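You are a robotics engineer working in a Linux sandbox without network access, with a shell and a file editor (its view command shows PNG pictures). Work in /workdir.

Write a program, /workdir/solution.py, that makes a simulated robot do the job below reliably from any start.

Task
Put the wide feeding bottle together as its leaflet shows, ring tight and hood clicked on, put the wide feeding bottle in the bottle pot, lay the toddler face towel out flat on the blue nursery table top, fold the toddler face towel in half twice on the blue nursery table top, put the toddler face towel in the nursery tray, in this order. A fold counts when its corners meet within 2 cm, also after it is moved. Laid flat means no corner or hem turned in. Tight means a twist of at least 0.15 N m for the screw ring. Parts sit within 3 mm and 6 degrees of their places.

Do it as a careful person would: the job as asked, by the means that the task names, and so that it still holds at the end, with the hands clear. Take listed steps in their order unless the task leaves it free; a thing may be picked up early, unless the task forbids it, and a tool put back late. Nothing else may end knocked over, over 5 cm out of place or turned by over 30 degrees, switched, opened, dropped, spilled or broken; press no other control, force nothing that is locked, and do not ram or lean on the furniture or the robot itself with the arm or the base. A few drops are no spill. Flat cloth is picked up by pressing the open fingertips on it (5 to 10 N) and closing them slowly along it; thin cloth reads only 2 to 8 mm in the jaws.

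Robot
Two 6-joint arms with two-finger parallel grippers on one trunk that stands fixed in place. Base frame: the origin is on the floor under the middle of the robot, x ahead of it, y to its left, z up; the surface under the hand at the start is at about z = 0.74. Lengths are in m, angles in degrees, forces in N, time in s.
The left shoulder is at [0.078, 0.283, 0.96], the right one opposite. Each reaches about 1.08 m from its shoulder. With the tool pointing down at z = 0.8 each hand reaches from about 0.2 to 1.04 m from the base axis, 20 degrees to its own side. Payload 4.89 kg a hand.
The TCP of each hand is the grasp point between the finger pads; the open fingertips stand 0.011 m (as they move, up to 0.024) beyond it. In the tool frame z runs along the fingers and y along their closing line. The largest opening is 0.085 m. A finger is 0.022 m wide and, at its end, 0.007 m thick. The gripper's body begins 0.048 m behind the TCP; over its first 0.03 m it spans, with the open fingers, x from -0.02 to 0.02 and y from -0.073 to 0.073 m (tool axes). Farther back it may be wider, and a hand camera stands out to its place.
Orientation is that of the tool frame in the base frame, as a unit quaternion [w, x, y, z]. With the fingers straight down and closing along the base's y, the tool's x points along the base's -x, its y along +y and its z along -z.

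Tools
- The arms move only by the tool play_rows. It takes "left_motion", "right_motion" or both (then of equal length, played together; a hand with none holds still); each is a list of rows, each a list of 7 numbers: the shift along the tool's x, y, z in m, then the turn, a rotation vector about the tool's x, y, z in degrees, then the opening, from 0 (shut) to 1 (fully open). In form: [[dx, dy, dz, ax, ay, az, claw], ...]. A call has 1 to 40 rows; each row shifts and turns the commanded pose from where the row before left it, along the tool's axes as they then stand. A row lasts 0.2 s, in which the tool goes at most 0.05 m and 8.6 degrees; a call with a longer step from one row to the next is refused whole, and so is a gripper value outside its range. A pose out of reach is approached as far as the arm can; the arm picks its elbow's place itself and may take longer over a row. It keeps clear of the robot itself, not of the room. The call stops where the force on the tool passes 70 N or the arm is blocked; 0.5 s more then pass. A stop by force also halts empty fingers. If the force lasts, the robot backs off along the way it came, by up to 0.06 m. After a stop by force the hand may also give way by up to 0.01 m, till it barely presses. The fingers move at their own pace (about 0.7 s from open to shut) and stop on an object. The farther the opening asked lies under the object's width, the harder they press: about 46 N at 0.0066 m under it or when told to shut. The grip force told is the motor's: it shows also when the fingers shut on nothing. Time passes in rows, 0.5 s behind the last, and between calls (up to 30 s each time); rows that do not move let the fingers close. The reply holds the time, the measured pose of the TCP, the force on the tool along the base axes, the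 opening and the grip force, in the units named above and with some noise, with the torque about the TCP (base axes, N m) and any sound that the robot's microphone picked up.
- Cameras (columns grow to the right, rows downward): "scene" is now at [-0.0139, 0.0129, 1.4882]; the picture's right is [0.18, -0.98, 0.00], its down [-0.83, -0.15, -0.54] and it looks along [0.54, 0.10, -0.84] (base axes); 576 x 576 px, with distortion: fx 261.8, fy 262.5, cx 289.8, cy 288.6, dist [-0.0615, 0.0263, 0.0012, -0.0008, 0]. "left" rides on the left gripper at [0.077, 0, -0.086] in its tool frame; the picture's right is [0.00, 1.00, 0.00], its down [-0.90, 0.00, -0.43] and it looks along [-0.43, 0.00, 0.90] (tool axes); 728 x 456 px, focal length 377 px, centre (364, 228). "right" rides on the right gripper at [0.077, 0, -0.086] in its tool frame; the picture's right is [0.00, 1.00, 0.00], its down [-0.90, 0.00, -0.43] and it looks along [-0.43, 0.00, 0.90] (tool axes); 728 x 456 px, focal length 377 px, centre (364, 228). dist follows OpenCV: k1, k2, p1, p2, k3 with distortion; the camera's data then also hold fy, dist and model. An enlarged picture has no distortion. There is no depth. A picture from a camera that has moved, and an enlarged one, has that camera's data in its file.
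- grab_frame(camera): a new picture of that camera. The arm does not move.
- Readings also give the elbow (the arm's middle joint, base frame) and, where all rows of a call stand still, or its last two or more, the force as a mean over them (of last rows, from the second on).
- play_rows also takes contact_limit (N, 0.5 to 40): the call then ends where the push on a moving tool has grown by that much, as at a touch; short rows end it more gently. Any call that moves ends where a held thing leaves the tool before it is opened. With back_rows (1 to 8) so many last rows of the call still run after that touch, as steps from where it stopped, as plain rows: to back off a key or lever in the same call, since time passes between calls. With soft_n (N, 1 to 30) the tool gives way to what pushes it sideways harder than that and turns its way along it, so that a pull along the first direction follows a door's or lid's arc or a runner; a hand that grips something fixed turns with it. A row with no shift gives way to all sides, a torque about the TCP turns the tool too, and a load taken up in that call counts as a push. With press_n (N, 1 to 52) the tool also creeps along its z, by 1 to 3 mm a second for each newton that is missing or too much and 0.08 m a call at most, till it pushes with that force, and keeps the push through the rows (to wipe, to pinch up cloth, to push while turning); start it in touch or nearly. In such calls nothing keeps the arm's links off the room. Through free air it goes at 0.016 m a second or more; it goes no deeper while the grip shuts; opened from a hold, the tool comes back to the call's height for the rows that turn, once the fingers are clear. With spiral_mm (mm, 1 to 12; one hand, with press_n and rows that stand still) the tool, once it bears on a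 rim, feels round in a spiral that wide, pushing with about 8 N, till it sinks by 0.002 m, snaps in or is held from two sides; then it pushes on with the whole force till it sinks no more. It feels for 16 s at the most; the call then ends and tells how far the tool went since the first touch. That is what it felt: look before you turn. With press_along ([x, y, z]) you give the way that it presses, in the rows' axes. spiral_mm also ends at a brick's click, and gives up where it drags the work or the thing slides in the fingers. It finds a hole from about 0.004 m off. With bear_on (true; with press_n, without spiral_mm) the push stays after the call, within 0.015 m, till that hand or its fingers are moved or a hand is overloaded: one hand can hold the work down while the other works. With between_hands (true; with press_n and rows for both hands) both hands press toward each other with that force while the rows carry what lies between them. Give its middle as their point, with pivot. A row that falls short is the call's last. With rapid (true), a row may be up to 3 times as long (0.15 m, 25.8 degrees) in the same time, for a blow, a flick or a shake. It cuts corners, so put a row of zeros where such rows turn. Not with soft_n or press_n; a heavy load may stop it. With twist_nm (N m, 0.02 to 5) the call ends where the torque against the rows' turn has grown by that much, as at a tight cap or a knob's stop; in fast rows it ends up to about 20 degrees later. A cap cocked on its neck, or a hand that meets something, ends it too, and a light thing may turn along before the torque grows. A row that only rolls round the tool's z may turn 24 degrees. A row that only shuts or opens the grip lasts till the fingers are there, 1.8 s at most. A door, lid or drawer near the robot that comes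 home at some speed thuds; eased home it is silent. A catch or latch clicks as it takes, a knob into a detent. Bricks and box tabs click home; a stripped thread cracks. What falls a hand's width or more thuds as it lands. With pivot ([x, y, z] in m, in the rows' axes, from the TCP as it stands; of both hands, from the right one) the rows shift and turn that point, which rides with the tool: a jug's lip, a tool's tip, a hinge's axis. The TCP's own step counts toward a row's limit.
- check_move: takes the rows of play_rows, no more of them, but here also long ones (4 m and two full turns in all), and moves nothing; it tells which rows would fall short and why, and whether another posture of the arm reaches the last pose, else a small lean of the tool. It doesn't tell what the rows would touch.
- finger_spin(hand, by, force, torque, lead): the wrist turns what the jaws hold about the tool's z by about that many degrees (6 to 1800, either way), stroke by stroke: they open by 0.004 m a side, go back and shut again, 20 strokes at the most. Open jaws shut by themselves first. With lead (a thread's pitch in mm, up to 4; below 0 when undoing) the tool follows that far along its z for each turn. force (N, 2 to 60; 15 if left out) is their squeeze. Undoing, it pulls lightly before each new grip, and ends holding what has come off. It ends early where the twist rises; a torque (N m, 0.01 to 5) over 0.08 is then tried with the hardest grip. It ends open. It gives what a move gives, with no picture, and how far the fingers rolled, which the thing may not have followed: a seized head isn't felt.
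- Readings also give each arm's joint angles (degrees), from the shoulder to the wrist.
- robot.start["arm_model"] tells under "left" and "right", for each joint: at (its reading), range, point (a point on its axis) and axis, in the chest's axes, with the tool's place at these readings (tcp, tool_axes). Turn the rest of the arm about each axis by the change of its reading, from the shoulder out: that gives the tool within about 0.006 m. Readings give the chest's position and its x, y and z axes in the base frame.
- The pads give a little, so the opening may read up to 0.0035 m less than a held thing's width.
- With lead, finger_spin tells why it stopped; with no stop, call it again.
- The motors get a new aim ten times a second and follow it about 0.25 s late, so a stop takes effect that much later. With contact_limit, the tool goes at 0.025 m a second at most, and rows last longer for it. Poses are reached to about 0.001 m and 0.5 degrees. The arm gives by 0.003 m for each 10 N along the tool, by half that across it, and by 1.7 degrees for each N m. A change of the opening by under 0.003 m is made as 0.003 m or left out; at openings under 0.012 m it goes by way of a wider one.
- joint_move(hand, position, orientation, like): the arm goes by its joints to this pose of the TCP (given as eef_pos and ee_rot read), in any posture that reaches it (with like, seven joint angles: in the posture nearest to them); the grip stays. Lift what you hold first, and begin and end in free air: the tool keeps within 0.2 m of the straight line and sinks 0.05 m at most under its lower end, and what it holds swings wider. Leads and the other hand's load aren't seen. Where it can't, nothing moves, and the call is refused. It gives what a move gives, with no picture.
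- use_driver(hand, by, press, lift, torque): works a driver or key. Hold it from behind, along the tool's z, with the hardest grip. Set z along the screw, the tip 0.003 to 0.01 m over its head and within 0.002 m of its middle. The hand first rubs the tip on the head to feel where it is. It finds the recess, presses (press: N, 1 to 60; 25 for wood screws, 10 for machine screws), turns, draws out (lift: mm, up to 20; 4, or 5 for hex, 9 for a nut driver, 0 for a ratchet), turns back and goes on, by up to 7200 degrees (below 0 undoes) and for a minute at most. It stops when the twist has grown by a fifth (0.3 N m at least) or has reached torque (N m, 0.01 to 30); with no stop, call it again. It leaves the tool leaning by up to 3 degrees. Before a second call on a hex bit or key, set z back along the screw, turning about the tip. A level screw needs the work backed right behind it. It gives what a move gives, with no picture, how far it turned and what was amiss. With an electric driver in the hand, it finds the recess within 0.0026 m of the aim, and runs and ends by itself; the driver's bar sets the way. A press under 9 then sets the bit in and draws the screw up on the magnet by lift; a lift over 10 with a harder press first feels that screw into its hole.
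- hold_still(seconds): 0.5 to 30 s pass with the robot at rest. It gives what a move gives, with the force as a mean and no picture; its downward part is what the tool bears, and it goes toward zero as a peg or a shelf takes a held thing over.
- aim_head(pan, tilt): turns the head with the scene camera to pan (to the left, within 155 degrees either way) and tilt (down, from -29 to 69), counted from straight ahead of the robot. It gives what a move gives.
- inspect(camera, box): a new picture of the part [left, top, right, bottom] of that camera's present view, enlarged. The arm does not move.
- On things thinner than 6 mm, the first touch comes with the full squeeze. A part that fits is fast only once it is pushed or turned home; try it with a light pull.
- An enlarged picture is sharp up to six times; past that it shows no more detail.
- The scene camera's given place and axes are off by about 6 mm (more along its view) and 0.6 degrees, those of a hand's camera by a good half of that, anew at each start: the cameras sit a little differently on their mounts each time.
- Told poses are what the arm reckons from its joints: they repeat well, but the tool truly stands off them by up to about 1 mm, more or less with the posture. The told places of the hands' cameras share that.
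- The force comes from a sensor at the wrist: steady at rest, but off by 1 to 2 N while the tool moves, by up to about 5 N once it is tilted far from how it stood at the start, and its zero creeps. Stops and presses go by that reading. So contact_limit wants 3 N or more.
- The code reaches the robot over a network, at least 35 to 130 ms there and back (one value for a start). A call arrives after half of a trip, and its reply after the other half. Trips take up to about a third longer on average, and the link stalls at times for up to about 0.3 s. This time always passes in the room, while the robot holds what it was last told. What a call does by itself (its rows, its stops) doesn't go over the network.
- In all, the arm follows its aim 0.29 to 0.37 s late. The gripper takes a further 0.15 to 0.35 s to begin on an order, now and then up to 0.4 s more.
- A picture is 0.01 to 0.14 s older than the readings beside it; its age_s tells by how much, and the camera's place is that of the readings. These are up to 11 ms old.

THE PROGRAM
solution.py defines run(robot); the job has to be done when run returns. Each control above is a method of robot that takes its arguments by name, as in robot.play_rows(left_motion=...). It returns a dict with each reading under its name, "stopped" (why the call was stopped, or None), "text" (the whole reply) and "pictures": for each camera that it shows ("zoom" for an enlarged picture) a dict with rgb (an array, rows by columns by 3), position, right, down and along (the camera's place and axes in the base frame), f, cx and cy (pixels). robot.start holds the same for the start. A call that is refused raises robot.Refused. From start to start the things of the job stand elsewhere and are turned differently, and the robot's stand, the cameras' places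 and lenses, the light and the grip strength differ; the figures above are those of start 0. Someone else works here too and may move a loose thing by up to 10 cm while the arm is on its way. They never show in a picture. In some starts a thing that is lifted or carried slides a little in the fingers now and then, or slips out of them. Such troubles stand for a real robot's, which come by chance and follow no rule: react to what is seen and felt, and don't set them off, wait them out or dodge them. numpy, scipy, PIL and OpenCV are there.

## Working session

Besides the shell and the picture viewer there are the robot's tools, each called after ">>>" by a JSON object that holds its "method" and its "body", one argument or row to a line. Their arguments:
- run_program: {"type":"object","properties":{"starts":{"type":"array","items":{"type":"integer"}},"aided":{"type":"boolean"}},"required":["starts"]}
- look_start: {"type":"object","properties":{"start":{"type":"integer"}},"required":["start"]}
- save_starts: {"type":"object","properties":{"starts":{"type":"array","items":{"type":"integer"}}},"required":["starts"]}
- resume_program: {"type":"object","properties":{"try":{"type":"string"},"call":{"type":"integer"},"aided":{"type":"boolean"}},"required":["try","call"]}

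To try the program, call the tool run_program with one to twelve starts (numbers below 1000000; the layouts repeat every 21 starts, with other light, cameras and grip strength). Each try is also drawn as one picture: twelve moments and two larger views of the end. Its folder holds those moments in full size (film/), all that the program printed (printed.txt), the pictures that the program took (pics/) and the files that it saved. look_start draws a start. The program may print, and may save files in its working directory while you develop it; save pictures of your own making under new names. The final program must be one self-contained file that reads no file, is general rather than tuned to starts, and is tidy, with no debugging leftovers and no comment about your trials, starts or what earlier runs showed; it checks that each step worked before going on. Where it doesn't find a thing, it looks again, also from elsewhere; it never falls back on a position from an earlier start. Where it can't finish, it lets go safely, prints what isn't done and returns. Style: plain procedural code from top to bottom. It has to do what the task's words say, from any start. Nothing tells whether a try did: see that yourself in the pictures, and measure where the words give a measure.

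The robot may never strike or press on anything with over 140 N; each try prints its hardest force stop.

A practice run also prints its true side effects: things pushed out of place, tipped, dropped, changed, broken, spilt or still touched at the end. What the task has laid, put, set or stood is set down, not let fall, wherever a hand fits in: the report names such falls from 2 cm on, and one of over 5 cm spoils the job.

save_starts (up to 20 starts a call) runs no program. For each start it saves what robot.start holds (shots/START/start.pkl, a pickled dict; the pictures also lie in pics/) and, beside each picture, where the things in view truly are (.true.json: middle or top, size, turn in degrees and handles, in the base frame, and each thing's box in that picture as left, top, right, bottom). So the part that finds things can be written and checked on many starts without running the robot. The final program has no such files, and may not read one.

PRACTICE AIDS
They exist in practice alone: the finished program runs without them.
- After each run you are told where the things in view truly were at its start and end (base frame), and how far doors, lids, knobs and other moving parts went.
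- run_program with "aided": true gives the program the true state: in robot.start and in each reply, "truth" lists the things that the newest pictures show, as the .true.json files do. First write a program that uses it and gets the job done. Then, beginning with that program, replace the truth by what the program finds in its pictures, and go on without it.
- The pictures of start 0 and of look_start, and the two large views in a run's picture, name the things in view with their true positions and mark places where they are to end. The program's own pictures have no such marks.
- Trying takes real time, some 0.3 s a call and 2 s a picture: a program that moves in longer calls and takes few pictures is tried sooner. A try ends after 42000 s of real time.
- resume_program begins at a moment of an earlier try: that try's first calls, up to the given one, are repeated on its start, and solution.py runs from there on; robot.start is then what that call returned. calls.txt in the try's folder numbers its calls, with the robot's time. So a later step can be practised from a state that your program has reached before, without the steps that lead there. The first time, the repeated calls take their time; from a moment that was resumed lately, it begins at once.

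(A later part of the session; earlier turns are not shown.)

```bash
cd /workdir; sed -n 291,570p dev/s4_bottle.py
```

```text
def note_mounted(name):
    MOUNTED.append(name)
    PLACE.pop(name, None)
    LOOKS['bottle'].update(LOOKS[name])
    ROUND['bottle'] += [(height + PARTS[name]['seat'], radius) for height, radius in ROUND[name]]


def note_fastened(name, z):
    """The right hand holds a part, at the height z, that has become fast on the bottle; it is the bottle's handle now."""
    note_mounted(name)
    PARTS['bottle'] = dict(PARTS[name], hold=PARTS[name]['seat'] + PARTS[name]['hold'] - 0.004)
    HELD['right'] = ('bottle', z - TABLE)
    del PLACE['bottle']


def take_back(robot, name):
    """After a part did not go on: puts it down again, if it is still held, and finds the bottle's axis anew. The part
    is then looked for afresh, since it may be the wrong way up."""
    if 'right' in HELD:
        go(robot, 'right', to(z=TABLE + HELD['right'][1] + height_of('bottle') + SLIDE, step=0.015))
        set_down(robot, 'right')
    centre_bottle(robot)
    PLACE.pop(name, None)


def level_sleeve(robot):
    """Squeezes a sleeve level that has stuck askew on the bottle's shoulder, so that it slides on down."""
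    fit, xy = find_near(hand_view(robot, 'right'), 'sleeve', SCENE['axis'], 0.03, 0.068)
    if fit > 0.35:
        go(robot, 'right', to(xy, yaw=SCENE['yaw'], gap=FULLY_OPEN), to(z=0.875))
        go(robot, 'right', to(z=0.828, step=0.005), contact_limit=4)
        go(robot, 'right', to(gap=0.05), to(gap=0.08), to(yaw=SCENE['yaw'] - 90, turn=23), to(), to(gap=0.05))
        PLACE['bottle'][:2] = xy
        release(robot, 'right', 0.08)


def mount_sleeve(robot):
    """The soft sleeve is held squashed, so the jaws let it round out as it passes the neck and then the body."""
    for _ in range(4):
        if bring_over_bottle(robot, 'sleeve') is None:
            continue
        hold = TABLE + HELD['right'][1]
        if go(robot, 'right', to(z=hold + 0.107, step=0.005), contact_limit=3):
            take_back(robot, 'sleeve')
            continue
        easing = [to(gap=gap) for gap in (0.033, 0.038, 0.042, 0.046)]
        go(robot, 'right', *easing, to(z=hold + 0.082, step=0.005), contact_limit=4)
        if jaws('right') < 0.055 or go(robot, 'right', to(z=0.81, step=0.005), contact_limit=4):
            z, yaw = AIM['right'][2:4]
            easing = [to(z=z - 0.003 * row, yaw=yaw - 8 * row, gap=0.047 + 0.003 * row) for row in range(1, 5)]
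            go(robot, 'right', *easing, contact_limit=4)
        release(robot, 'right', 0.075)
        LOOKS['bottle'].update(LOOKS['sleeve'])
        if not seen_on_bottle(robot, 'sleeve'):
            level_sleeve(robot)
            centre_bottle(robot)
        if seen_on_bottle(robot, 'sleeve'):
            return note_mounted('sleeve')
        PLACE.pop('sleeve', None)
    raise GiveUp('the sleeve did not slide down the bottle')


def mount_on_neck(robot, name):
    for _ in range(4):
        target = bring_over_bottle(robot, name)
        if target is None:
            continue
        if lower_to_seat(robot, name, target, 0.018, 0.007 if name == 'teat' else 0.004) or not holds('right'):
            release(robot, 'right', 0.055)
            if seen_on_bottle(robot, name):
                return note_mounted(name)
        take_back(robot, name)
    raise GiveUp(f'the {name} did not go onto the bottle')


def start_ring(robot):
    """Puts the ring over the teat and turns it onto the thread until it lifts the bottle. Gives how far it turned."""
    for _ in range(4):
        target = bring_over_bottle(robot, 'ring')
        if target is None:
            continue
        for _ in range(3):
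            if not lower_to_seat(robot, 'ring', target, 0.02, 0.003):
                break
            go(robot, 'right', to(yaw=max(SCENE['yaw'] - 200, -130), turn=20), press_n=8)
            foot = tcp('right')[2]
            before = find_near(hand_view(robot, 'right'), 'sleeve', SCENE['axis'], 0.006, 0.011)[1]
            go(robot, 'right', to(z=foot + 0.02, step=0.007), to())
            after = find_near(hand_view(robot, 'right'), 'sleeve', SCENE['axis'], 0.012, 0.031)[1]
            if holds('right') and np.linalg.norm(after - before) < 0.004:
                note_fastened('ring', foot)
                return SCENE['yaw'] - AIM['right'][3]
            go(robot, 'right', to(yaw=SCENE['yaw'], turn=23))
        take_back(robot, 'ring')
    raise GiveUp('the ring did not take the thread')


def turn_ring(robot, degrees):
    """Screws the ring on by that much, or off if below 0, stroke by stroke. Gives how far it went before it stuck."""
    done = 0.0
    while abs(degrees - done) > 1:
        stroke = np.clip(degrees - done, -330, 280)
        first = 150 if stroke > 0 else 190 + stroke
        go(robot, 'right', to(gap=0.062), to(yaw=first, turn=23), to(), to(gap=0))
        end = to(z=AIM['right'][2] - PITCH * stroke / 360, yaw=first - stroke, turn=12 if stroke > 0 else 20)
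        stuck = go(robot, 'right', end, **{'twist_nm': 0.25} if stroke > 0 else {})
        done += first - AIM['right'][3]
        if stuck:
            break
    return done


def reseat_ring(robot, turns):
    """Unscrews a ring that has jammed, stirs the teat and the vent to the middle with it and starts it anew."""
    turn_ring(robot, -turns - 50)
    xy, z = AIM['right'][:2], AIM['right'][2]
    stirring = [to(xy + 0.003 * heading(angle)) for angle in range(0, 721, 45)]
    go(robot, 'right', to(z=z + 0.0025), to(), *stirring, to(xy), to(z=z - 0.0015), to())
    go(robot, 'right', to(), to(yaw=AIM['right'][3] - 90, turn=15), press_n=4)
    return 90


def tighten_ring(robot, turns):
    """The left hand takes the bottle's body from the side, in the air, and the right hand screws the ring home. A ring
    that sticks long before the end of its thread has jammed on a vent that lies askew."""
    body, yaw, tilt = MEETING, -75, -80
    along = tool_axes([0, 0, 0, yaw, tilt, 0])[:, 2]
    near, far = body - 0.07 * along, body - 0.15 * along + [0, 0, 0.04]
    for _ in range(3):
        if not HELD:
            fetch(robot, 'bottle')
        top = body[2] + HELD['right'][1] - 0.062
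        go(robot, 'right', to(z=top, step=0.035), to(body, step=0.04))
        if holds('right'):
            break
        lose(robot, 'right')
    else:
        raise GiveUp('the bottle keeps slipping out of the hand')
    go(robot, 'left', to(far, far[2], yaw, FULLY_OPEN, tilt, step=0.08, turn=18), to(), rapid=True)
    go(robot, 'left', to(near, near[2], tilt=tilt), to(body, body[2], tilt=tilt, step=0.02), to(), to(gap=0))
    gripped, tight = 0.044 < jaws('left') < 0.06, False
    for attempt in range(6 * gripped):
        if attempt:
            turns = reseat_ring(robot, turns if turns < 1.4 * THREAD else 0)
        turns += turn_ring(robot, 1.5 * THREAD - turns)
        tight = 0.8 * THREAD < turns < 1.4 * THREAD and holds('right')
        if tight:
            break
    hold = tcp('right')[2] - body[2] + 0.062
    HELD['right'] = ('bottle', hold)
    go(robot, 'left', to(gap=FULLY_OPEN), to(near, near[2], tilt=tilt, step=0.025), to(far, far[2], tilt=tilt))
    park(robot, ['left'])
    go(robot, 'right', to(SCENE['axis'], yaw=0), to(z=TABLE + hold + SLIDE, step=0.04))
    go(robot, 'right', to(z=TABLE + hold - 0.015, step=0.004), contact_limit=4)
    SCENE['axis'] = tcp('right')[:2]
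    PLACE['bottle'] = np.r_[SCENE['axis'], 0]
    release(robot, 'right', 0.07)
    if not tight:
        raise GiveUp('the ring did not come tight')
    PARTS['ring']['seat'] -= PITCH * THREAD / 360
    if not seen_on_bottle(robot, 'ring'):
        del PLACE['bottle']
        centre_bottle(robot)


def mount_hood(robot):
    for _ in range(4):
        target = bring_over_bottle(robot, 'hood')
        if target is None:
            continue
        if lower_to_seat(robot, 'hood', target, 0.02, 0.006):
            for force in (35, 45, 52):
                heard = READING['text']
                go(robot, 'right', *[to()] * 4, press_n=force)
                if any(sound in heard + READING['text'] for sound in ('snap', 'click')):
                    note_fastened('hood', tcp('right')[2])
                    go(robot, 'right', to(z=tcp('right')[2] + 0.002))
                    return
        take_back(robot, 'hood')
    raise GiveUp('the hood did not click on')


def way_aside():
    """A way along the table's front edge that takes the pot off the towel's patch, or None if it is off it."""
    pot = PLACE.pop('pot')
    middle = towel_place()[0]
    PLACE['pot'], pot = pot, pot[:2].copy()
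    forward = heading(SCENE['edge'][2])
    front = pot - forward * (inside_table(pot) - 0.042)
    best = (abs((pot - middle) @ across(forward)) + 0.02, None)
    for shift in np.arange(-0.45, 0.45, 0.01) if best[0] < 0.335 else ():
        spot = front + shift * across(forward)
        passed = np.r_[np.linspace(pot, front, 10)[1:], np.linspace(front, spot, 30)]
        aside = min(abs((spot - middle) @ across(forward)), 0.35) - 0.02 * abs(shift) - 0.005 * (shift > 0)
        free = all(gap_to(name, passed).min() > 0.04 for name in OBLONG if name in PLACE)
        if free and aside > best[0] and 0.26 < reach('right', spot) < 0.84:
            best = (aside, [pot, front, spot])
    return best[1]


def slide_pot(robot, way):
    """Draws the pot along a way by the bottle, which the right hand holds in it."""
    z, beyond = tcp('right')[2], way[-1] + 0.005 * unit(way[-1] - way[-2])
    go(robot, 'right', to(z=z + 0.003), *[to(spot, step=0.012) for spot in (*way[1:-1], beyond, way[-1])], to())
    go(robot, 'right', to(z=z - 0.004, step=0.003), contact_limit=4)
    PLACE['pot'][:2] = way[-1]


def lower_into_pot(robot, xy):
    """Lowers the bottle by touch; if it sticks on the pot's wall, it stirs the pot to the middle and goes on. Tells if
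    the bottle is down."""
    table = TABLE + HELD['right'][1]
    go(robot, 'right', to(xy, step=0.03), to())
    touched = go(robot, 'right', to(z=table - 0.008, step=0.005), contact_limit=4)
    if touched and 0.011 < tcp('right')[2] - table < 0.053:
        stirring = [to(xy + 0.006 * heading(angle)) for angle in range(0, 406, 45)]
        go(robot, 'right', to(z=tcp('right')[2] + 0.004), *stirring, to(xy), to())
        touched = go(robot, 'right', to(z=table - 0.008, step=0.005), contact_limit=4)
    return touched and tcp('right')[2] < table + SLIDE


def put_in_pot(robot):
    """Stands the bottle in the pot, and slides that aside if it is in the towel's way. Gives the way that it went."""
    shifts = cycle([np.zeros(2), *(0.005 * heading([0, 90, 270, 180]))])
    for _ in range(9):
        if not HELD:
            fetch(robot, 'bottle')
        if 'pot' not in PLACE:
            find_pot(robot)
        if not carry(robot, 'right', PLACE['pot'][:2] + (0.05, 0), 0, 0.075):
            continue
        if not glance(robot, 'right', 'pot'):
            del PLACE['pot']
            continue
        pot = PLACE['pot'][:2] + next(shifts)
        if lower_into_pot(robot, pot) and find_near(hand_view(robot, 'right'), 'pot', pot, 0.006)[0] > 0.25:
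            way = way_aside()
            if way:
                slide_pot(robot, way)
            release(robot, 'right', 0.075)
            MOUNTED.append('bottle')
            return way
    raise GiveUp('the bottle did not go into the pot')


def return_pot(robot, way):
    """Slides the pot back to where it stood."""
    for _ in range(5):
        if 'pot' not in PLACE:
            find_pot(robot)
        travel(robot, 'right', PLACE['pot'][:2], 0, 0.08, 0.98)
        if not glance(robot, 'right', 'pot'):
            del PLACE['pot']
            continue
        pot = PLACE['pot'][:2].copy()
        if np.linalg.norm(pot - way[0]) < 0.02:
            return
        go(robot, 'right', to(pot), to(z=0.935))
        if not go(robot, 'right', to(z=TABLE + 0.142, step=0.005), contact_limit=4):
            go(robot, 'right', to(gap=0))
            HELD['right'] = ('bottle', 0.142)
            if holds('right'):
                slide_pot(robot, way[::-1] if np.linalg.norm(pot - way[0]) > 0.06 else [pot, way[0]])
        release(robot, 'right', 0.08)
    raise GiveUp('the pot is not back in its place')


def assemble_bottle(robot):
    stand_bottle_clear(robot)
    mount_sleeve(robot)
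    centre_bottle(robot)
    mount_on_neck(robot, 'vent')
    mount_on_neck(robot, 'teat')
    centre_bottle(robot)
    tighten_ring(robot, start_ring(robot))
    mount_hood(robot)
```

```bash
cd /workdir; cat dev/s5a_cloth.py; sed -n 1,200p dev/s5b_towel.py
```

```text
# ---------------------------------------------------------------- the towel in pictures

def towel_outline(view):
    """Points 2 mm apart, anticlockwise round the largest patch of the towel's colour in a view, and its area."""
    outlines = cv2.findContours(view['cloth'], cv2.RETR_EXTERNAL, cv2.CHAIN_APPROX_NONE)[0]
    points = max(outlines, key=cv2.contourArea, default=np.zeros((1, 1, 2)))[:, 0, ::-1] * view['cell'] + view['corner']
    area = cv2.contourArea(points.astype(np.float32), oriented=True)
    if abs(area) < 0.001:
        return None, 0.0
    points = gaussian_filter1d(points[::1 if area > 0 else -1], 1.2, axis=0, mode='wrap')
    along = np.cumsum(np.linalg.norm(points - np.roll(points, 1, 0), axis=1))
    marks = np.arange(0, along[-1], 0.002)
    return np.stack([np.interp(marks, along, part, period=along[-1]) for part in points.T], 1), abs(area)


def corners_of(outline):
    """The pointed places of an outline, each with its two edges, their angle and the outline's points close by."""
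    ahead, behind = np.roll(outline, -10, 0) - outline, np.roll(outline, 10, 0) - outline
    angles = np.degrees(np.arctan2(*ahead.T) - np.arctan2(*behind.T)) % 360
    corners = []
    for at in np.flatnonzero((angles < 140) & (angles == minimum_filter1d(angles, 19, mode='wrap'))):
        sides = [outline[(at + way * np.arange(2, 16)) % len(outline)] for way in (1, -1)]
        edges = np.array([unit(side[-4:].mean(0) - side[:4].mean(0)) for side in sides])
        corners.append({'tip': outline[at], 'edges': edges, 'rim': np.concatenate([[outline[at]], *sides]),
                        'angle': np.degrees(np.arccos(np.clip(edges[0] @ edges[1], -1, 1)))})
    return corners


def corner_near(outline, place, within):
    corners = [] if outline is None else corners_of(outline)
    corners = [corner for corner in corners if np.linalg.norm(corner['tip'] - place) < within]
    return min(corners, key=lambda corner: np.linalg.norm(corner['tip'] - place), default=None)


def look_at_towel(robot, z=CLOTH):
    """The towel's outline and area as the head camera sees them with the hands aside."""
    outline = towel_outline(survey(robot))[0]
    if outline is None:
        raise GiveUp('the towel is not to be seen')
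    middle = (outline.min(0) + outline.max(0)) / 2
    half = np.ptp(outline, axis=0).max() / 2 + 0.06
    outline, area = towel_outline(plan_view(enlarged(robot, middle, half), middle, half + 0.06, 0.001, z))
    if outline is None:
        raise GiveUp('the towel is not to be seen')
    return outline, area


def top_layer(view, seeds):
    """The view with only the topmost layer as its cloth: what lies even with the seeds, up to the nearest edges."""
    light = cv2.GaussianBlur(view['light'], (0, 0), 0.8)
    even = view['cloth'] * (np.hypot(*np.gradient(light)) < 0.035)
    patches = cv2.connectedComponents(cv2.erode(even, None), connectivity=4)[1]
    top = np.bincount(sample(view, patches, seeds).ravel(), minlength=2)[1:].argmax() + 1
    return dict(view, cloth=cv2.dilate((patches == top).astype(np.uint8), None, iterations=3))


def corner_below(robot, hand, expected):
    """The corner that a hand's camera sees at about the expected place, or None."""
    return corner_near(towel_outline(hand_view(robot, hand, expected, 0.14, CLOTH))[0], expected, 0.04)


def long_hems(outline, within):
    """The pairs of square corners, left and right, that a straight hem joins which has the towel's length to within
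    that much; the nearest first."""
    corners = [corner for corner in corners_of(outline) if abs(corner['angle'] - 90) < 22]
    hems = []
    for left, right in product(corners, corners):
        hem = right['tip'] - left['tip']
        straight = min((left['edges'] @ unit(hem)).max(), (right['edges'] @ -unit(hem)).max()) > 0.92
        if straight and unit(hem)[1] < -0.75 and abs(np.linalg.norm(hem) - TOWEL[1]) < within:
            hems.append((left, right))
    return sorted(hems, key=lambda pair: pair[0]['tip'][0] + pair[1]['tip'][0])


def outermost(corner, way):
    """The tip of the oblong, with a side along that way, that takes in all the layers at a corner."""
    axes = np.array([way, across(way)])
    axes *= -np.sign(axes @ corner['edges'].sum(0))[:, None]
    return (corner['rim'] @ axes.T).max(0) @ axes


def box_of(outline):
    """The four corners of the smallest oblong round an outline: near left, near right, far left, far right."""
    points = cv2.boxPoints(cv2.minAreaRect(outline.astype(np.float32))).astype(float)
    left, right = np.split(points[np.argsort(-points[:, 1])], 2)
    return np.stack([left[np.argsort(left[:, 0])], right[np.argsort(right[:, 0])]], 1).reshape(4, 2)


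def lowest_tip(pictures, spots, bite=0.018):
    """The place, a bite higher, at which to pinch the lowest tip of the towel that hangs over the given spots, by what
    shows as cloth in all the pictures. None if nothing does."""
    masks = [np.pad(towel_coloured(smoothed(picture))[1:-1, 1:-1], 1) for picture in pictures]

    def cloth_at(z):
        inside = spots
        for picture, mask in zip(pictures, masks):
            column, row = np.clip(pixels(picture, inside, z), 0, np.array(mask.shape[::-1]) - 1).round().astype(int).T
            inside = inside[mask[row, column] > 0]
        return inside

    for z in np.arange(HIGH - 0.46, HIGH - 0.06, 0.003):
        tip = cloth_at(z)
        if len(tip) > 2:
            over = cloth_at(z + bite)
            over = over[np.linalg.norm(over - tip[len(tip) // 2], axis=1) < 0.04]
            if len(over) > 4:
                return np.r_[over.mean(0), z + bite]
    return None


# ---------------------------------------------------------------- pinching cloth

def spot_grip(spot, yaw):
    """A pinch that closes on a spot from both sides."""
    return {'start': spot, 'end': spot, 'yaw': yaw, 'lean': 0.0, 'gap': PINCH_GAP}


def edge_grip(point, inward, yaw, lean=0.0, flap=FLAP, gap=PINCH_GAP):
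    """A pinch of an edge at a point: one finger pins the cloth a flap's length in, and the other, which the lean
    brings lower, sweeps up to it."""
    return {'start': point + inward * (flap - gap / 2), 'end': point + inward * (flap - 0.003), 'yaw': yaw, 'gap': gap,
            'lean': lean * np.sign(inward @ heading(yaw + 90))}


def corner_grip(corner, toward, lean):
    """A pinch of a corner, on the hem that leads toward a point."""
    which = np.argmax(corner['edges'] @ (toward - corner['tip']))
    hem = corner['edges'][which]
    inset = INSET + max(0.0, FLAP * (corner['edges'][1 - which] @ hem))
    return edge_grip(corner['tip'] + inset * hem, across(hem) * (1 - 2 * which), bearing(hem), lean)


def can_grip(hand, grip):
    """Tells if a hand can make a pinch, and sets its yaw to one that the wrist can take."""
    grip['yaw'] = (grip['yaw'] + 90 * SIDE[hand] + 180) % 360 - 180 - 90 * SIDE[hand]
    if grip['yaw'] * SIDE[hand] > 60 or abs(grip['yaw'] - bearing(grip['start'] - SHOULDER[hand])) > 168:
        grip.update(yaw=grip['yaw'] - 180 * np.sign(grip['yaw']), lean=-grip['lean'])
    return (0.3 < reach(hand, grip['start']) < 0.88 and inside_table(grip['start']) > 0.008
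            and room_at(grip['start'], TABLE + 0.028, grip['yaw'], grip['gap']) > 0.001)


def hem_grips(tips, inward):
    """Pinches, by hand, at both ends of the hem between a left and a right corner, and whether both can be made."""
    hem = unit(tips[1] - tips[0])
    grips = {hand: edge_grip(tip + INSET * SIDE[hand] * hem, inward, bearing(SIDE[hand] * hem))
             for hand, tip in zip(HANDS, tips)}
    return grips, all([can_grip(hand, grip) for hand, grip in grips.items()])


def can_fold(tips):
    """Tells if the towel lies flat between four corners, where the hands can get at all of them."""
    near, far = tips.reshape(2, 2, 2)
    way = unit((near - far).sum(0))
    return (np.linalg.norm(near - far, axis=1).min() > TOWEL[0] - 0.024
            and hem_grips(far, way)[1] and hem_grips(near - 0.03 * way, -way)[1])


def has_cloth(hand):
    return 0.0008 < jaws(hand) < 0.035 and AIM[hand][6] < 0.001


def holders():
    return [hand for hand in HANDS if has_cloth(hand)]


def hover(robot, grips, z=0.82):
    """Brings the open hands over their pinches, from the sides where there are two."""
    park(robot, [hand for hand in HANDS if hand not in grips and not has_cloth(hand)])
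    side = 0.04 * (len(grips) - 1)
    play(robot, [{hand: to(z=max(AIM[hand][2], TRAVEL)) for hand in grips},
                 {hand: to(grip['start'] + (0, side * SIDE[hand]), 0.94, grip['yaw'], grip['gap'], step=0.09, turn=20)
                  for hand, grip in grips.items()}, {hand: to() for hand in grips}], rapid=True)
    play(robot, [{hand: to(grip['start'], TRAVEL) for hand, grip in grips.items()}, {hand: to(z=z) for hand in grips},
                 {hand: to() for hand in grips}])


def pinch(robot, grips, low):
    """Presses the open fingertips on the cloth, from a height just over it, closes them and lifts a little.
    Tells if all the hands then hold cloth."""
    if play(robot, [{hand: to(grip['start'], yaw=grip['yaw'], lean=grip['lean']) for hand, grip in grips.items()},
                    {hand: to(z=low, step=0.012) for hand in grips}]):
        return False
    for _ in range(3):
        play(robot, [{hand: to() for hand in grips}] * 6, press_n=7)
        if all(READING[hand + '_contact_force'][2] > 4 for hand in grips):
            break
    closing = [{hand: to(grip['start'] + (grip['end'] - grip['start']) * part, gap=grip['gap'] * (1 - part),
                         lean=grip['lean']) for hand, grip in grips.items()} for part in (*np.linspace(0, 1, 9), 1)]
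    play(robot, closing, press_n=7)
    play(robot, [{hand: to(z=tcp(hand)[2] + 0.012, step=0.008) for hand in grips}, {hand: to() for hand in grips}])
    return all(map(has_cloth, grips))


def lean_toward(hand, way, degrees):
    """The lean that tips the hand's body that far along a way, and with it the flap in its jaws; less where the arm is
    already folded close."""
    degrees = np.clip(220 * (reach(hand, AIM[hand]) - 0.25), 0, degrees)
    return -degrees * np.sign(way @ heading(AIM[hand][3] + 90))


def pinch_corners(robot, corners, toward, lean=0.0):
    """Pinches a corner with each hand that has one, after a look from close by; if one fails, they let go again."""
    grips = {hand: corner_grip(corner, toward[hand], lean) for hand, corner in corners.items()}
    if not all([can_grip(hand, grip) for hand, grip in grips.items()]):
        return False
    hover(robot, grips)
    seen = {hand: corner_below(robot, hand, corner['tip']) for hand, corner in corners.items()}
    if None not in seen.values():
        for hand, key in product(corners, ('start', 'end')):
            grips[hand][key] = grips[hand][key] + seen[hand]['tip'] - corners[hand]['tip']
        if pinch(robot, grips, TABLE + 0.044):
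            return True
    let_go(robot, corners)
    return False


def pinch_middle(robot, outline, turn):
    """Pinches the towel well inside its outline, however it lies."""
    if any(gap_to(name, outline.mean(0)) < 0.02 for name in ('basket', 'tray') if name in PLACE):
        outline = look_at_towel(robot, TABLE + 0.035)[0]
    spots = grid(outline.mean(0), 0.1, 0.01).reshape(-1, 2)
    depths = np.array([cv2.pointPolygonTest(outline.astype(np.float32), tuple(spot), True) for spot in spots])
    for name in PLACE:
        depths = np.minimum(depths, np.abs(gap_to(name, spots)) - (0.06 if name in ('pot', 'leaflet') else 0.02))
    spot = spots[depths.argmax()]
    hand = min(HANDS, key=lambda one: reach(one, spot))
    yaws = np.roll([0, -90, -45], turn) * SIDE[hand]
    grip = spot_grip(spot, max(yaws, key=lambda yaw: min(room_at(spot, 0.78, yaw, PINCH_GAP, ['basket']), 0.01)))
    hover(robot, {hand: grip}, 0.86)
    view = hand_view(robot, hand, spot, 0.1, TABLE + 0.02)
    if sample(view, view['cloth'], grid(spot, 0.016, 0.004)).mean() > 0.5:
        go(robot, hand, to(z=0.78, step=0.005), contact_limit=5)
        if pinch(robot, {hand: grip}, AIM[hand][2]):
            return
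    let_go(robot, [hand])


# ---------------------------------------------------------------- spreading the towel

def towel_place():
    """The middle and yaw of the roomiest place for the flat towel, its long side across, and how long a run-up there
    is to its near side. At worst it reaches over the rim of the basket or the tray."""
    box = np.array([(-1, 1), (-1, -1), (1, -1), (1, 1)]) * TOWEL / 2
    sides = np.concatenate([np.linspace(box[at - 1], box[at], 6)[1:] for at in range(4)])
    middles = grid(SCENE['middle'], 0.168, 0.008).reshape(-1, 2)
    best = (-9.0,)
    for yaw in range(-20, 21, 5):
        points, corners = middles[:, None] + turned(sides, yaw), middles[:, None] + turned(box, yaw)
        firm = [inside_table(corners).min(1) + 0.005,
                0.9 - np.maximum(reach('left', corners[:, 3]), reach('right', corners[:, 2])),
                np.minimum(reach('left', corners[:, 0]), reach('right', corners[:, 1])) - 0.29]
        firm += [gap_to(name, points[:, 14:]).min(1) - 0.025 * (name == 'leaflet') for name in PLACE]
        run_up = np.minimum((corners[:, :2, 0].min(1) - 0.28) / heading(yaw)[0], 0.1)
        if 'pot' in PLACE:
            offset = turned(PLACE['pot'][:2] - middles, -yaw)
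            beyond = np.abs(offset) - box[3]
            firm += [np.linalg.norm(np.maximum(beyond, 0), axis=1) + np.minimum(beyond.max(1), 0) - 0.04,
                     gap_to('pot', corners).min(1) - 0.1]
            in_front = (offset[:, 0] < 0) & (beyond[:, 1] < 0.045)
            run_up = np.where(in_front, np.minimum(run_up, beyond[:, 0] - 0.045), run_up)
        rooms = np.minimum(firm + [gap_to(name, points).min(1) for name in PLACE], 0.06)
        score = rooms.min(0) + 0.3 * rooms.mean(0) + 3 * np.minimum(firm, 0).sum(0) + 0.25 * np.minimum(run_up, 0.07)
        at = np.argmax(score - 0.02 * np.linalg.norm(middles - SCENE['middle'], axis=1))
        if score[at] - 2e-4 * abs(yaw) > best[0]:
            best = (score[at] - 2e-4 * abs(yaw), middles[at], yaw, run_up[at])
    return best[1:]


def hanging_line(holder):
    return np.array([0.58, 0.07 * SIDE[holder]])


def holding_high(hand):
    return to(hanging_line(hand), HIGH, -50 * SIDE[hand], tilt=-30, step=0.045)


def take_lowest_tip(robot, holder, taker, missed, bite):
    """The free hand sees how far the towel hangs down, looks at its lowest tip from three sides with the camera level
    with it, and pinches it. Tells if it has it; if not, the place is added to those missed, which it leaves out."""
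    line = hanging_line(holder)

    def look(z, yaw):
        end = from_the_side(taker, line, z, yaw, 0.17, gap=FULLY_OPEN, step=0.07, turn=16)
        go(robot, taker, end, to(), rapid=True)
        return hand_picture(robot, taker)

    tip = lowest_tip([look(1.12, 52)], line + np.outer(np.arange(-0.12, 0.12, 0.002), heading(90 - 52 * SIDE[taker])))
    level = HIGH - 0.1 if tip is None else tip[2] + 0.045
    spots = grid(line, 0.12, 0.003).reshape(-1, 2)
    for place in missed[-2:]:
        spots = spots[np.linalg.norm(spots - place, axis=1) > 0.02]
    tip = lowest_tip([look(level, yaw) for yaw in (15, 33, 52)], spots, bite)
    if tip is None:
        return False
    z = max(tip[2], HIGH - 0.42)
    go(robot, taker, from_the_side(taker, tip, z, 52, 0.09), from_the_side(taker, tip, z, 52, step=0.025), to(),
       to(gap=0))
    if has_cloth(taker):
        return True
    missed.append(tip[:2])
    go(robot, taker, to(gap=FULLY_OPEN), from_the_side(taker, tip, z, 52, 0.12))
    return False


def change_hands(robot, holder, taker, length):
    """The two hands that hold the towel change places, the upper for the lower, and the one that was up lets go. With
    only a short length between them, it lets go when they are side by side."""
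    line = hanging_line(taker)
```

```bash
cd /workdir; sed -n 201,380p dev/s5b_towel.py; cat dev/s5c_fold.py
```

```text
    play(robot, [{hand: to((line[0], SIDE[hand] * np.clip(0.42 * length, 0.055, 0.11)), HIGH - length / 2, -50 * SIDE[hand],
                           tilt=-55, step=0.045) for hand in HANDS}])
    if length > 0.22:
        play(robot, [{taker: holding_high(taker), holder: from_the_side(holder, line, HIGH - 0.9 * length, 50, 0.025)}])
    go(robot, holder, to(gap=FULLY_OPEN), from_the_side(holder, AIM[holder], AIM[holder][2], 52, 0.14, step=0.035))
    go(robot, taker, holding_high(taker))


def take_diagonal(robot):
    """Hands the towel from hand to hand by its lowest tip, till the two hold opposite corners, both freshly taken.
    Tells if they do."""
    holder, = holders()
    taker = HANDS[holder == 'left']
    go(robot, taker, to(gap=FULLY_OPEN))
    park(robot, [taker])
    go(robot, holder, to(z=max(AIM[holder][2], 1.0), step=0.035),
       to(hanging_line(holder) + (0, 0.08 * SIDE[holder]), 1.25, -50 * SIDE[holder], tilt=-15), holding_high(holder))
    missed, fresh = [], False
    for bite in (0.018, 0.018, 0.009, 0.009, 0.009, 0.018):
        if not has_cloth(holder):
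            break
        if take_lowest_tip(robot, holder, taker, missed, bite):
            length = np.linalg.norm(tcp(holder) - tcp(taker))
            if length > 0.32 and fresh:
                return True
            change_hands(robot, holder, taker, length)
            holder, taker, missed, fresh = taker, holder, [], True
    go(robot, taker, to(hanging_line(taker) + (-0.1, 0.25 * SIDE[taker]), 1.12, tilt=-30))
    park(robot, [taker])
    middle = towel_place()[0]
    go(robot, holder, to(middle - 0.08, HANG), to(z=1.02, step=0.03), to(middle + 0.08, 0.8, step=0.03))
    let_go(robot, [holder])
    return False


def held_line(middle, yaw, width, z, lean=0, **pace):
    """Ends for both hands side by side about a place, no higher than the arms reach there."""
    spots = {hand: middle + SIDE[hand] * width / 2 * heading(yaw + 90) for hand in HANDS}
    z = min([z] + [0.95 + 2 * max(0.875 - reach(hand, spot), 0) for hand, spot in spots.items()])
    return {hand: to(spot, z, yaw - 90 * SIDE[hand], lean=-lean * SIDE[hand], **pace) for hand, spot in spots.items()}


def draw_taut(robot, width):
    """Hangs the towel between the hands, at first that far apart, and draws it taut. Gives how far apart they then
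    are, or 0 if one has lost it."""
    middle = towel_place()[0]
    play(robot, [held_line(middle, 0, width, HANG, step=0.04), {hand: to() for hand in HANDS}])
    if len(holders()) == 2:
        play(robot, [held_line(middle, 0, 0.44, HANG, step=0.004)], contact_limit=3)
    return np.linalg.norm(tcp('left') - tcp('right')) * (len(holders()) == 2)


def draw_out(robot, width, way):
    """Draws the towel that hangs between the hands out over its place. The way has, for each leg, how far beyond the
    place's near side the hands are, their height and their lean."""
    middle, yaw, run_up = towel_place()
    way = [(TOWEL[0] / 2, HANG, 0), (-run_up, HANG, 0), *[(-run_up, way[0][1], 0)] * 3, *way[1:]]
    play(robot, [held_line(middle + (part - TOWEL[0] / 2) * heading(yaw), yaw, width, z, lean, step=0.03)
                 for part, z, lean in way] + [{hand: to() for hand in HANDS}])
    return heading(yaw)


def take_long_hem(robot):
    """Lays the towel, held by opposite corners, down as a triangle. Its two other corners then lie side by side, each a
    long hem away from the farther hand; the hand on the side of the one that stands out more lets go and pinches it."""
    taut = draw_taut(robot, np.linalg.norm(tcp('left') - tcp('right')) - 0.02)
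    if not taut:
        return
    forward = draw_out(robot, taut - 0.03, [(0, TABLE + 0.25, 0), (0.06, TABLE + 0.17, 0), (0.2, TABLE + 0.08, 0)])
    middle = (tcp('left') + tcp('right'))[:2] / 2
    picture = enlarged(robot, middle - 0.13 * forward, 0.18)
    outline = towel_outline(plan_view(picture, middle - 0.1 * forward, 0.2, 0.001, CLOTH))[0]
    corner = None if outline is None else corner_near(outline, outline[np.argmin(outline @ forward)], 0.02)
    hand, other = HANDS[::-1] if corner and (corner['tip'] - middle) @ across(forward) < 0 else HANDS
    let_go(robot, [hand])
    for _ in range(2 if corner else 0):
        if pinch_corners(robot, {hand: corner}, {hand: tcp(other)[:2]}):
            break


def see_saw(robot, upper, width):
    """Raises one of the two hands that hold the towel high over the other, so that what is draped over the hem between
    them falls off it."""
    lower = HANDS[upper == 'left']
    middle = (towel_place()[0] + hanging_line(upper)) / 2
    aside = np.array([0, 0.075 * SIDE[upper]])
    rise = np.sqrt(max(width ** 2 - 0.15 ** 2, 0))
    play(robot, [{upper: to(middle + aside, 1.01 + rise, step=0.04),
                  lower: to(middle - aside, 1.01, tilt=-25, step=0.04)}, {upper: to()}, {upper: to()}])
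    play(robot, [{hand: to(AIM[hand][:2] + (jog, 0), tilt=AIM[hand][4], step=0.1) for hand in HANDS}
                 for jog in (-0.05, 0.03, -0.05, 0, 0, 0)], rapid=True)


def hangs_open(robot):
    """Tells if the towel hangs between the hands as an open sheet, about as far down as its short side is long."""
    picture = corrected(robot.grab_frame(camera='scene')['pictures']['scene'])
    cloth, line = towel_coloured(smoothed(picture)), np.linspace(tcp('left'), tcp('right'), 21)[2:-2]
    at = np.array([pixels(picture, line[:, :2], line[:, 2:] - down) for down in (0.17, 0.29)]).round().astype(int)
    within, beyond = cloth[at[..., 1].clip(0, len(cloth) - 1), at[..., 0].clip(0, len(cloth) - 1)].mean(1)
    return within > 0.85 and beyond < 0.5


def lay_flat(robot):
    """Lifts the towel by the two pinched corners, see-saws it open if need be and lays it out. If it does not hang
    open from a long hem, one hand lets go."""
    first, second = sorted(HANDS, key=lambda hand: tcp(hand)[2])
    between = tcp('left')[:2] - tcp('right')[:2]
    halfway = (tcp('left')[:2] - between / 2 + towel_place()[0]) / 2
    width = max(np.linalg.norm(between) - 0.015, HANDS_APART)
    play(robot, [{hand: to(z=0.96, step=0.035) for hand in HANDS},
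                 held_line(halfway, bearing(-across(between)) / 2, width, 1.09, step=0.04)])
    for upper in (first, second, None):
        taut = draw_taut(robot, width)
        if not taut:
            return
        if (upper != first or taut > TOWEL[1] - 0.06) and taut < TOWEL[1] + 0.005 and hangs_open(robot):
            landing = TOWEL[0] - LANDS
            draw_out(robot, taut - 0.005, [(0, TABLE + TOWEL[0], 0), (0.055, TABLE + TOWEL[0] - 0.055, 0),
                                           (landing - 0.025, TABLE + 0.05, 20), (landing, TABLE + 0.04, 20)])
            return let_go(robot, HANDS, 0.05)
        width = max(taut - 0.03, HANDS_APART + 0.02)
        if upper:
            see_saw(robot, upper, width)
    let_go(robot, [max(HANDS, key=jaws)])


def take_up(robot, outline, turn):
    """Takes hold of a towel that does not lie flat with one hand: by its nearest corner, or else in the middle. A fold
    that is held by both its layers does not fall open, so it turns these aside like pages till it has a single one."""
    for page in range(3 * (turn % 4 < 3)):
        corners = [corner for corner in corners_of(outline) if 50 < corner['angle'] < 130]
        if not corners:
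            break
        corner = min(corners, key=lambda one: one['tip'].sum())
        hand = min(HANDS, key=lambda one: reach(one, corner['tip']))
        if not pinch_corners(robot, {hand: corner}, {hand: corner['tip'] + (0, 1)}, -3):
            break
        if jaws(hand) < 0.0048 or page == 2:
            return
        go(robot, hand, *[to(AIM[hand][:2] + (0, aside), TABLE + over, step=0.03)
                          for aside, over in ((0.07, 0.14), (0.16, 0.15), (0.24, 0.09))])
        let_go(robot, [hand])
        outline = look_at_towel(robot)[0]
    pinch_middle(robot, outline, turn)


def spread_towel(robot, anew):
    """Opens the towel in the air and lays it out, till it lies flat with its long side across. Where only a corner or
    a hem is amiss, it lays it once more by a hem that is in order. Gives the corners, in the order of box_of."""
    touch_ups = 0
    for turn in range(20):
        if READING['time'] > PATIENCE:
            break
        if not holders():
            outline, area = look_at_towel(robot)
            hems = long_hems(outline, 0.028)
            tips = np.array([corner['tip'] for hem in hems for corner in hem])
            if len(hems) == 2 and (turn or not anew) and can_fold(tips):
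                return tips
            if area > 0.7 * np.prod(TOWEL):
                hems += long_hems(outline, 0.07)
            if hems and area > 0.57 * np.prod(TOWEL) and touch_ups < 4:
                left, right = hems[touch_ups // 2 % len(hems)]
                touch_ups += 1
                pinch_corners(robot, {'left': left, 'right': right}, {'left': right['tip'], 'right': left['tip']})
            else:
                touch_ups = 0
                take_up(robot, outline, turn)
        if len(holders()) == 1 and take_diagonal(robot):
            take_long_hem(robot)
        if len(holders()) == 2:
            lay_flat(robot)
    raise GiveUp('the towel does not lie flat')


# ---------------------------------------------------------------- folding the towel

def fold_gauge(robot, hand, way, inset):
    """Measures an unfinished fold from the hand that holds it about that far in from the side hem. Gives the corner
    that it heads for and how far behind the hand the crease lies, or None if the corner isn't there."""
    view = hand_view(robot, hand, half=0.18, z=CLOTH)
    points, outward = grid((0, 0), 0.18, 0.001)[view['cloth'] > 0], -heading(AIM[hand][3])
    points = points[points @ outward < np.linalg.norm(inset) + 0.035]
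    if np.sum(points @ way > 0.025) < 200:
        return None
    side = np.sort(points[points @ way > 0.025] @ outward)[-30]
    band = np.sort(points[np.abs(points @ outward - side + 0.018) < 0.018] @ way)
    return tcp(hand)[:2] + band[-10] * way + side * outward, -band[10]


def swing_over(robot, stays, insets, way, length, low, still_to_go):
    """Folds the pinched hem over, in an arc flat enough to leave the rest where it lies, down to the height low. Each
    hand keeps its inset to the side of the corner that stays, and goes the last bit by sight: still_to_go tells how
    far, from the hand and its distances to that corner and to the crease. Gives where those corners lie, or None if it went amiss."""
    starts, high = {hand: tcp(hand)[:2] for hand in stays}, low + 0.15 * length - 0.01
    ends = {hand: stays[hand] + insets[hand] - (0.04 + 0.14 * length) * way for hand in stays}
    play(robot, [{hand: to(start + part * (ends[hand] - start), z, step=0.018) for hand, start in starts.items()}
                 for part, z in ((0.15, low + 0.01), (0.45, high), (0.65, high), (1, low), (1, low))])
    for _ in range(6):
        seen = {hand: fold_gauge(robot, hand, way, insets[hand]) for hand in stays}
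        if None in seen.values() or not all(map(has_cloth, stays)):
            return None
        stays = {hand: corner for hand, (corner, _) in seen.items()}
        offs = {hand: stays[hand] + insets[hand] - tcp(hand)[:2] for hand in stays}
        aheads = {hand: still_to_go(hand, offs[hand] @ way, crease) for hand, (_, crease) in seen.items()}
        held_back = min(0, *aheads.values()) / 2
        shifts = {hand: way * np.clip(min(aheads[hand] + held_back, off @ way - 0.03), 0, 0.018)
                  + across(way) * (off @ across(way)) for hand, off in offs.items()}
        longest = max(map(np.linalg.norm, shifts.values()))
        if longest > 0.06:
            return None
        play(robot, [{hand: to(AIM[hand][:2] + shift, step=0.008) for hand, shift in shifts.items()},
                     {hand: to() for hand in stays}])
        if longest < 0.004:
            break
    return stays


def stacked_corners(robot, hand, place, way, layers):
    """Looks at the corners that lie stacked at a place. Gives the topmost one and the two that stand out most, from
    that place: along the way, and toward the side of the hand's camera."""
    axes = np.array([way, across(way) * np.sign(across(way) @ -heading(AIM[hand][3]))])
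    view = hand_view(robot, hand, place, 0.12, TABLE + 0.005 * layers)
    spots = grid((-0.01, -0.01), 0.045, 0.001)
    top, every = (spots[sample(view, seen['cloth'], place + spots @ axes) > 0]
                  for seen in (top_layer(view, place + grid((-0.048, -0.048), 0.012, 0.002) @ axes), view))
    if min(len(top), len(every)) < 200:
        return -0.06 * np.eye(3, 2)
    return np.array([top[np.argmax(top.sum(1))], *every[np.argmax(every @ heading([20, 70]).T, axis=0)]])


def spread_of(corners):
    return np.linalg.norm(corners - corners[:, None], axis=-1).max()


def folded_box(robot, depth, width, layers):
    """The corners, in the order of box_of, if the towel lies as a tidy oblong of about that size; else None."""
    outline, area = look_at_towel(robot, CLOTH + 0.0025 * layers)
    box = box_of(outline)
    sides = np.linalg.norm(box[[2, 1]] - box[0], axis=1)
    return box if np.abs(sides - 0.008 - (depth, width)).max() < 0.025 and area > 0.83 * sides.prod() else None


def stroke_out(robot, corners, way):
    """Strokes a hem that has rolled back out toward the corners under it, with a hand close to each."""
    ends = {hand: corner + 0.035 * heading(AIM[hand][3]) for hand, corner in corners.items()}
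    play(robot, [{hand: to(end - back * way, z, gap=0.015, step=step) for hand, end in ends.items()}
                 for back, z, step in ((0.105, 0.83, 0.04), (0.105, TABLE + 0.046, 0.015), (0.01, TABLE + 0.046, 0.015),
                                       (0.0, 0.82, 0.015), (0.02, TRAVEL, 0.04))])
    play(robot, [{hand: to(gap=0.075) for hand in ends}])


def fold_lengthwise(robot, tips):
    """Folds the flat towel with both hands, its far hem onto the near one, till the crease lies halfway. The upper
    layer is put down a little to the right, since the second fold will push its left end out. Gives, for the left end
    and the right, how far the upper corner will then lie off the lower one (to the right, to the front), or None."""
    stays, moves = tips.reshape(2, 2, 2)
    hem, way = unit(stays[1] - stays[0]), unit((stays - moves).sum(0))
    hover(robot, hem_grips(moves, way)[0])
    seen = [corner_below(robot, hand, tip) for hand, tip in zip(HANDS, moves)]
    if None in seen:
        return None
    lower = None
    grips = hem_grips(np.array([outermost(corner, way) for corner in seen]), way)[0]
    if pinch(robot, grips, TABLE + 0.033) and max(map(jaws, HANDS)) < 0.0055:
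        insets = {hand: ((INSET - 0.003) * SIDE[hand] + PUSHED_OUT / 2 + 0.002) * hem for hand in HANDS}
        lower = swing_over(robot, dict(zip(HANDS, stays)), insets, way, TOWEL[0], TABLE + 0.061,
                           lambda hand, corner, crease: 1.6 * (corner + crease - TO_CREASE[hand]))
        play(robot, [{hand: to(AIM[hand][:2] + 0.008 * way, lean=lean_toward(hand, way, 25)) for hand in HANDS},
                     {hand: to(z=TABLE + 0.043, step=0.01) for hand in HANDS}])
    let_go(robot, HANDS, 0.075)
    if not lower:
        return None
    for stroked in (False, True):
        left, right = (stacked_corners(robot, hand, lower[hand], way, 2)[:, ::-1] for hand in HANDS)
        if stroked or min(left[0, 1], right[0, 1]) > -0.028:
            break
        stroke_out(robot, lower, way)
    under = left[2] if left[2, 0] > left[0, 0] + 0.006 else 0
    return np.array([left[0] - under + (PUSHED_OUT, 0), right[0]])


def fold_across(robot, offsets):
    """Folds the left end of the strip onto its right end, with one hand that takes both layers. Gives how far apart
    the four corners then lie, from what shows of them and the offsets that the first fold left."""
    for attempt in range(4):
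        box = folded_box(robot, TOWEL[0] / 2, TOWEL[1], 2)
        if box is None:
            break
        tips, creases = box.reshape(2, 2, 2)
        way, inset = unit(tips[1] - tips[0]), 0.45 * (creases - tips).mean(0)
        hand = 'left' if reach('left', tips[1] + inset) < max(0.85, reach('right', tips[0] + inset)) else 'right'
        grip = edge_grip(tips[0] + inset, way, bearing(inset), 6 + attempt, 0.05, 0.07)
        can_grip(hand, grip)
        hover(robot, {hand: grip}, 0.83)
        seen = corner_below(robot, hand, tips[0])
        if seen is None:
            continue
        for key in ('start', 'end'):
            grip[key] = grip[key] + outermost(seen, way) - tips[0]
        if pinch(robot, {hand: grip}, TABLE + 0.036) and jaws(hand) > 0.0058:
            inset = (tcp(hand)[:2] - outermost(seen, way)) @ across(way) + np.diff(np.abs(offsets[:, 1]))[0] / 2
            lower = swing_over(robot, {hand: tips[1]}, {hand: inset * across(way)}, way, TOWEL[1], TABLE + 0.072,
                               lambda hand, corner, crease: corner - 0.060)
            go(robot, hand, to(z=TABLE + 0.052, step=0.01))
            let_go(robot, [hand])
            if not lower:
                break
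            shown, bottom = stacked_corners(robot, hand, lower[hand], way, 4), -np.maximum(offsets[1], 0) - (0.004, 0)
            return spread_of(np.array([*shown, shown[0] + offsets[0], bottom, bottom + offsets[1]]))
        let_go(robot, [hand], grip['gap'])
    return np.inf


def lay_folded(robot, length, middle, yaw):
    """Lifts the folded towel by its last fold and lays it on the tray's floor, loose ends first. The hand leans back
    as far as makes up for how the layers shift on each other in the bend. A thin pinch leaves the lowest layer more
    slack, which stays behind where it first touches, so the hand then draws the towel less far."""
    back, hang, floor, lean = heading(yaw + 90), length - 0.03, TABLE + 0.004, 18 * np.sign(AIM['right'][5])
    end = middle + back * (length / 2 - 0.046)
    start = end - back * (hang + np.interp(jaws('right'), (0.0132, 0.015), (0.009, 0.017)))
    high = TABLE + hang + 0.08
    if 'pot' in PLACE and gap_to('pot', np.linspace(AIM['right'][:2], start, 20)).min() < 0.09:
        high = TABLE + hang + height_of('bottle') + 0.03
    go(robot, 'right', to(AIM['right'][:2] - heading(AIM['right'][3] + 90) * hang / 2, TABLE + hang, step=0.015),
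       to(z=high, step=0.03), to(start, high, yaw, lean=lean, step=0.03), to(), to(), to(z=floor + hang + 0.006, step=0.015),
       to(start + 0.03 * back, floor + hang - 0.019, lean=lean, step=0.015), to(end, floor + 0.046, lean=lean, step=0.015), to())
    kept = has_cloth('right')
    let_go(robot, ['right'], 0.04)
    return kept


def grip_folded(robot):
    """Pinches all the layers at the last fold. Gives the folded towel's length, or None."""
    for _ in range(3):
        box = folded_box(robot, TOWEL[0] / 2, TOWEL[1] / 2, 4)
        if box is None:
            return None
        left, right = box[::2].mean(0), box[1::2].mean(0)
        grip = edge_grip(left, unit(right - left), bearing(across(right - left)), 10, 0.06, FULLY_OPEN)
        hover(robot, {'right': grip}, 0.83)
        if pinch(robot, {'right': grip}, TABLE + 0.04) and jaws('right') > 0.0085:
            return np.linalg.norm(right - left)
        let_go(robot, ['right'], FULLY_OPEN)
    return None


def put_in_tray(robot):
    """Lays the folded towel in the tray. Gives how far apart its corners lie there."""
    length, yaw = grip_folded(robot), (PLACE['tray'][2] + 45) % 90 - 45
    if length is None or not lay_folded(robot, length, PLACE['tray'][:2], yaw):
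        return np.inf
    box = folded_box(robot, TOWEL[0] / 2 + 0.006, TOWEL[1] / 2, 6)
    if box is None or gap_to('tray', box).max() > 0.012:
        return np.inf
    way = unit(box[1] - box[0])
    travel(robot, 'right', box[1] + 0.03 * across(way), bearing(across(way)))
    return spread_of(stacked_corners(robot, 'right', box[1], way, 5)) - 0.002


def do_towel(robot):
    """Spreads, folds and trays the towel, and starts over as soon as its corners do not meet."""
    for limit in LIMITS:
        for anew in cycle((False, False, True)):
            offsets = fold_lengthwise(robot, spread_towel(robot, anew))
            if offsets is not None:
                break
        if np.linalg.norm(offsets, axis=1).max() < limit + 0.003:
            on_table = fold_across(robot, offsets)
            in_tray = put_in_tray(robot) if on_table < limit else np.inf
            if in_tray < limit:
                return max(on_table, in_tray)
    raise GiveUp('the towel is not folded in the tray')
```

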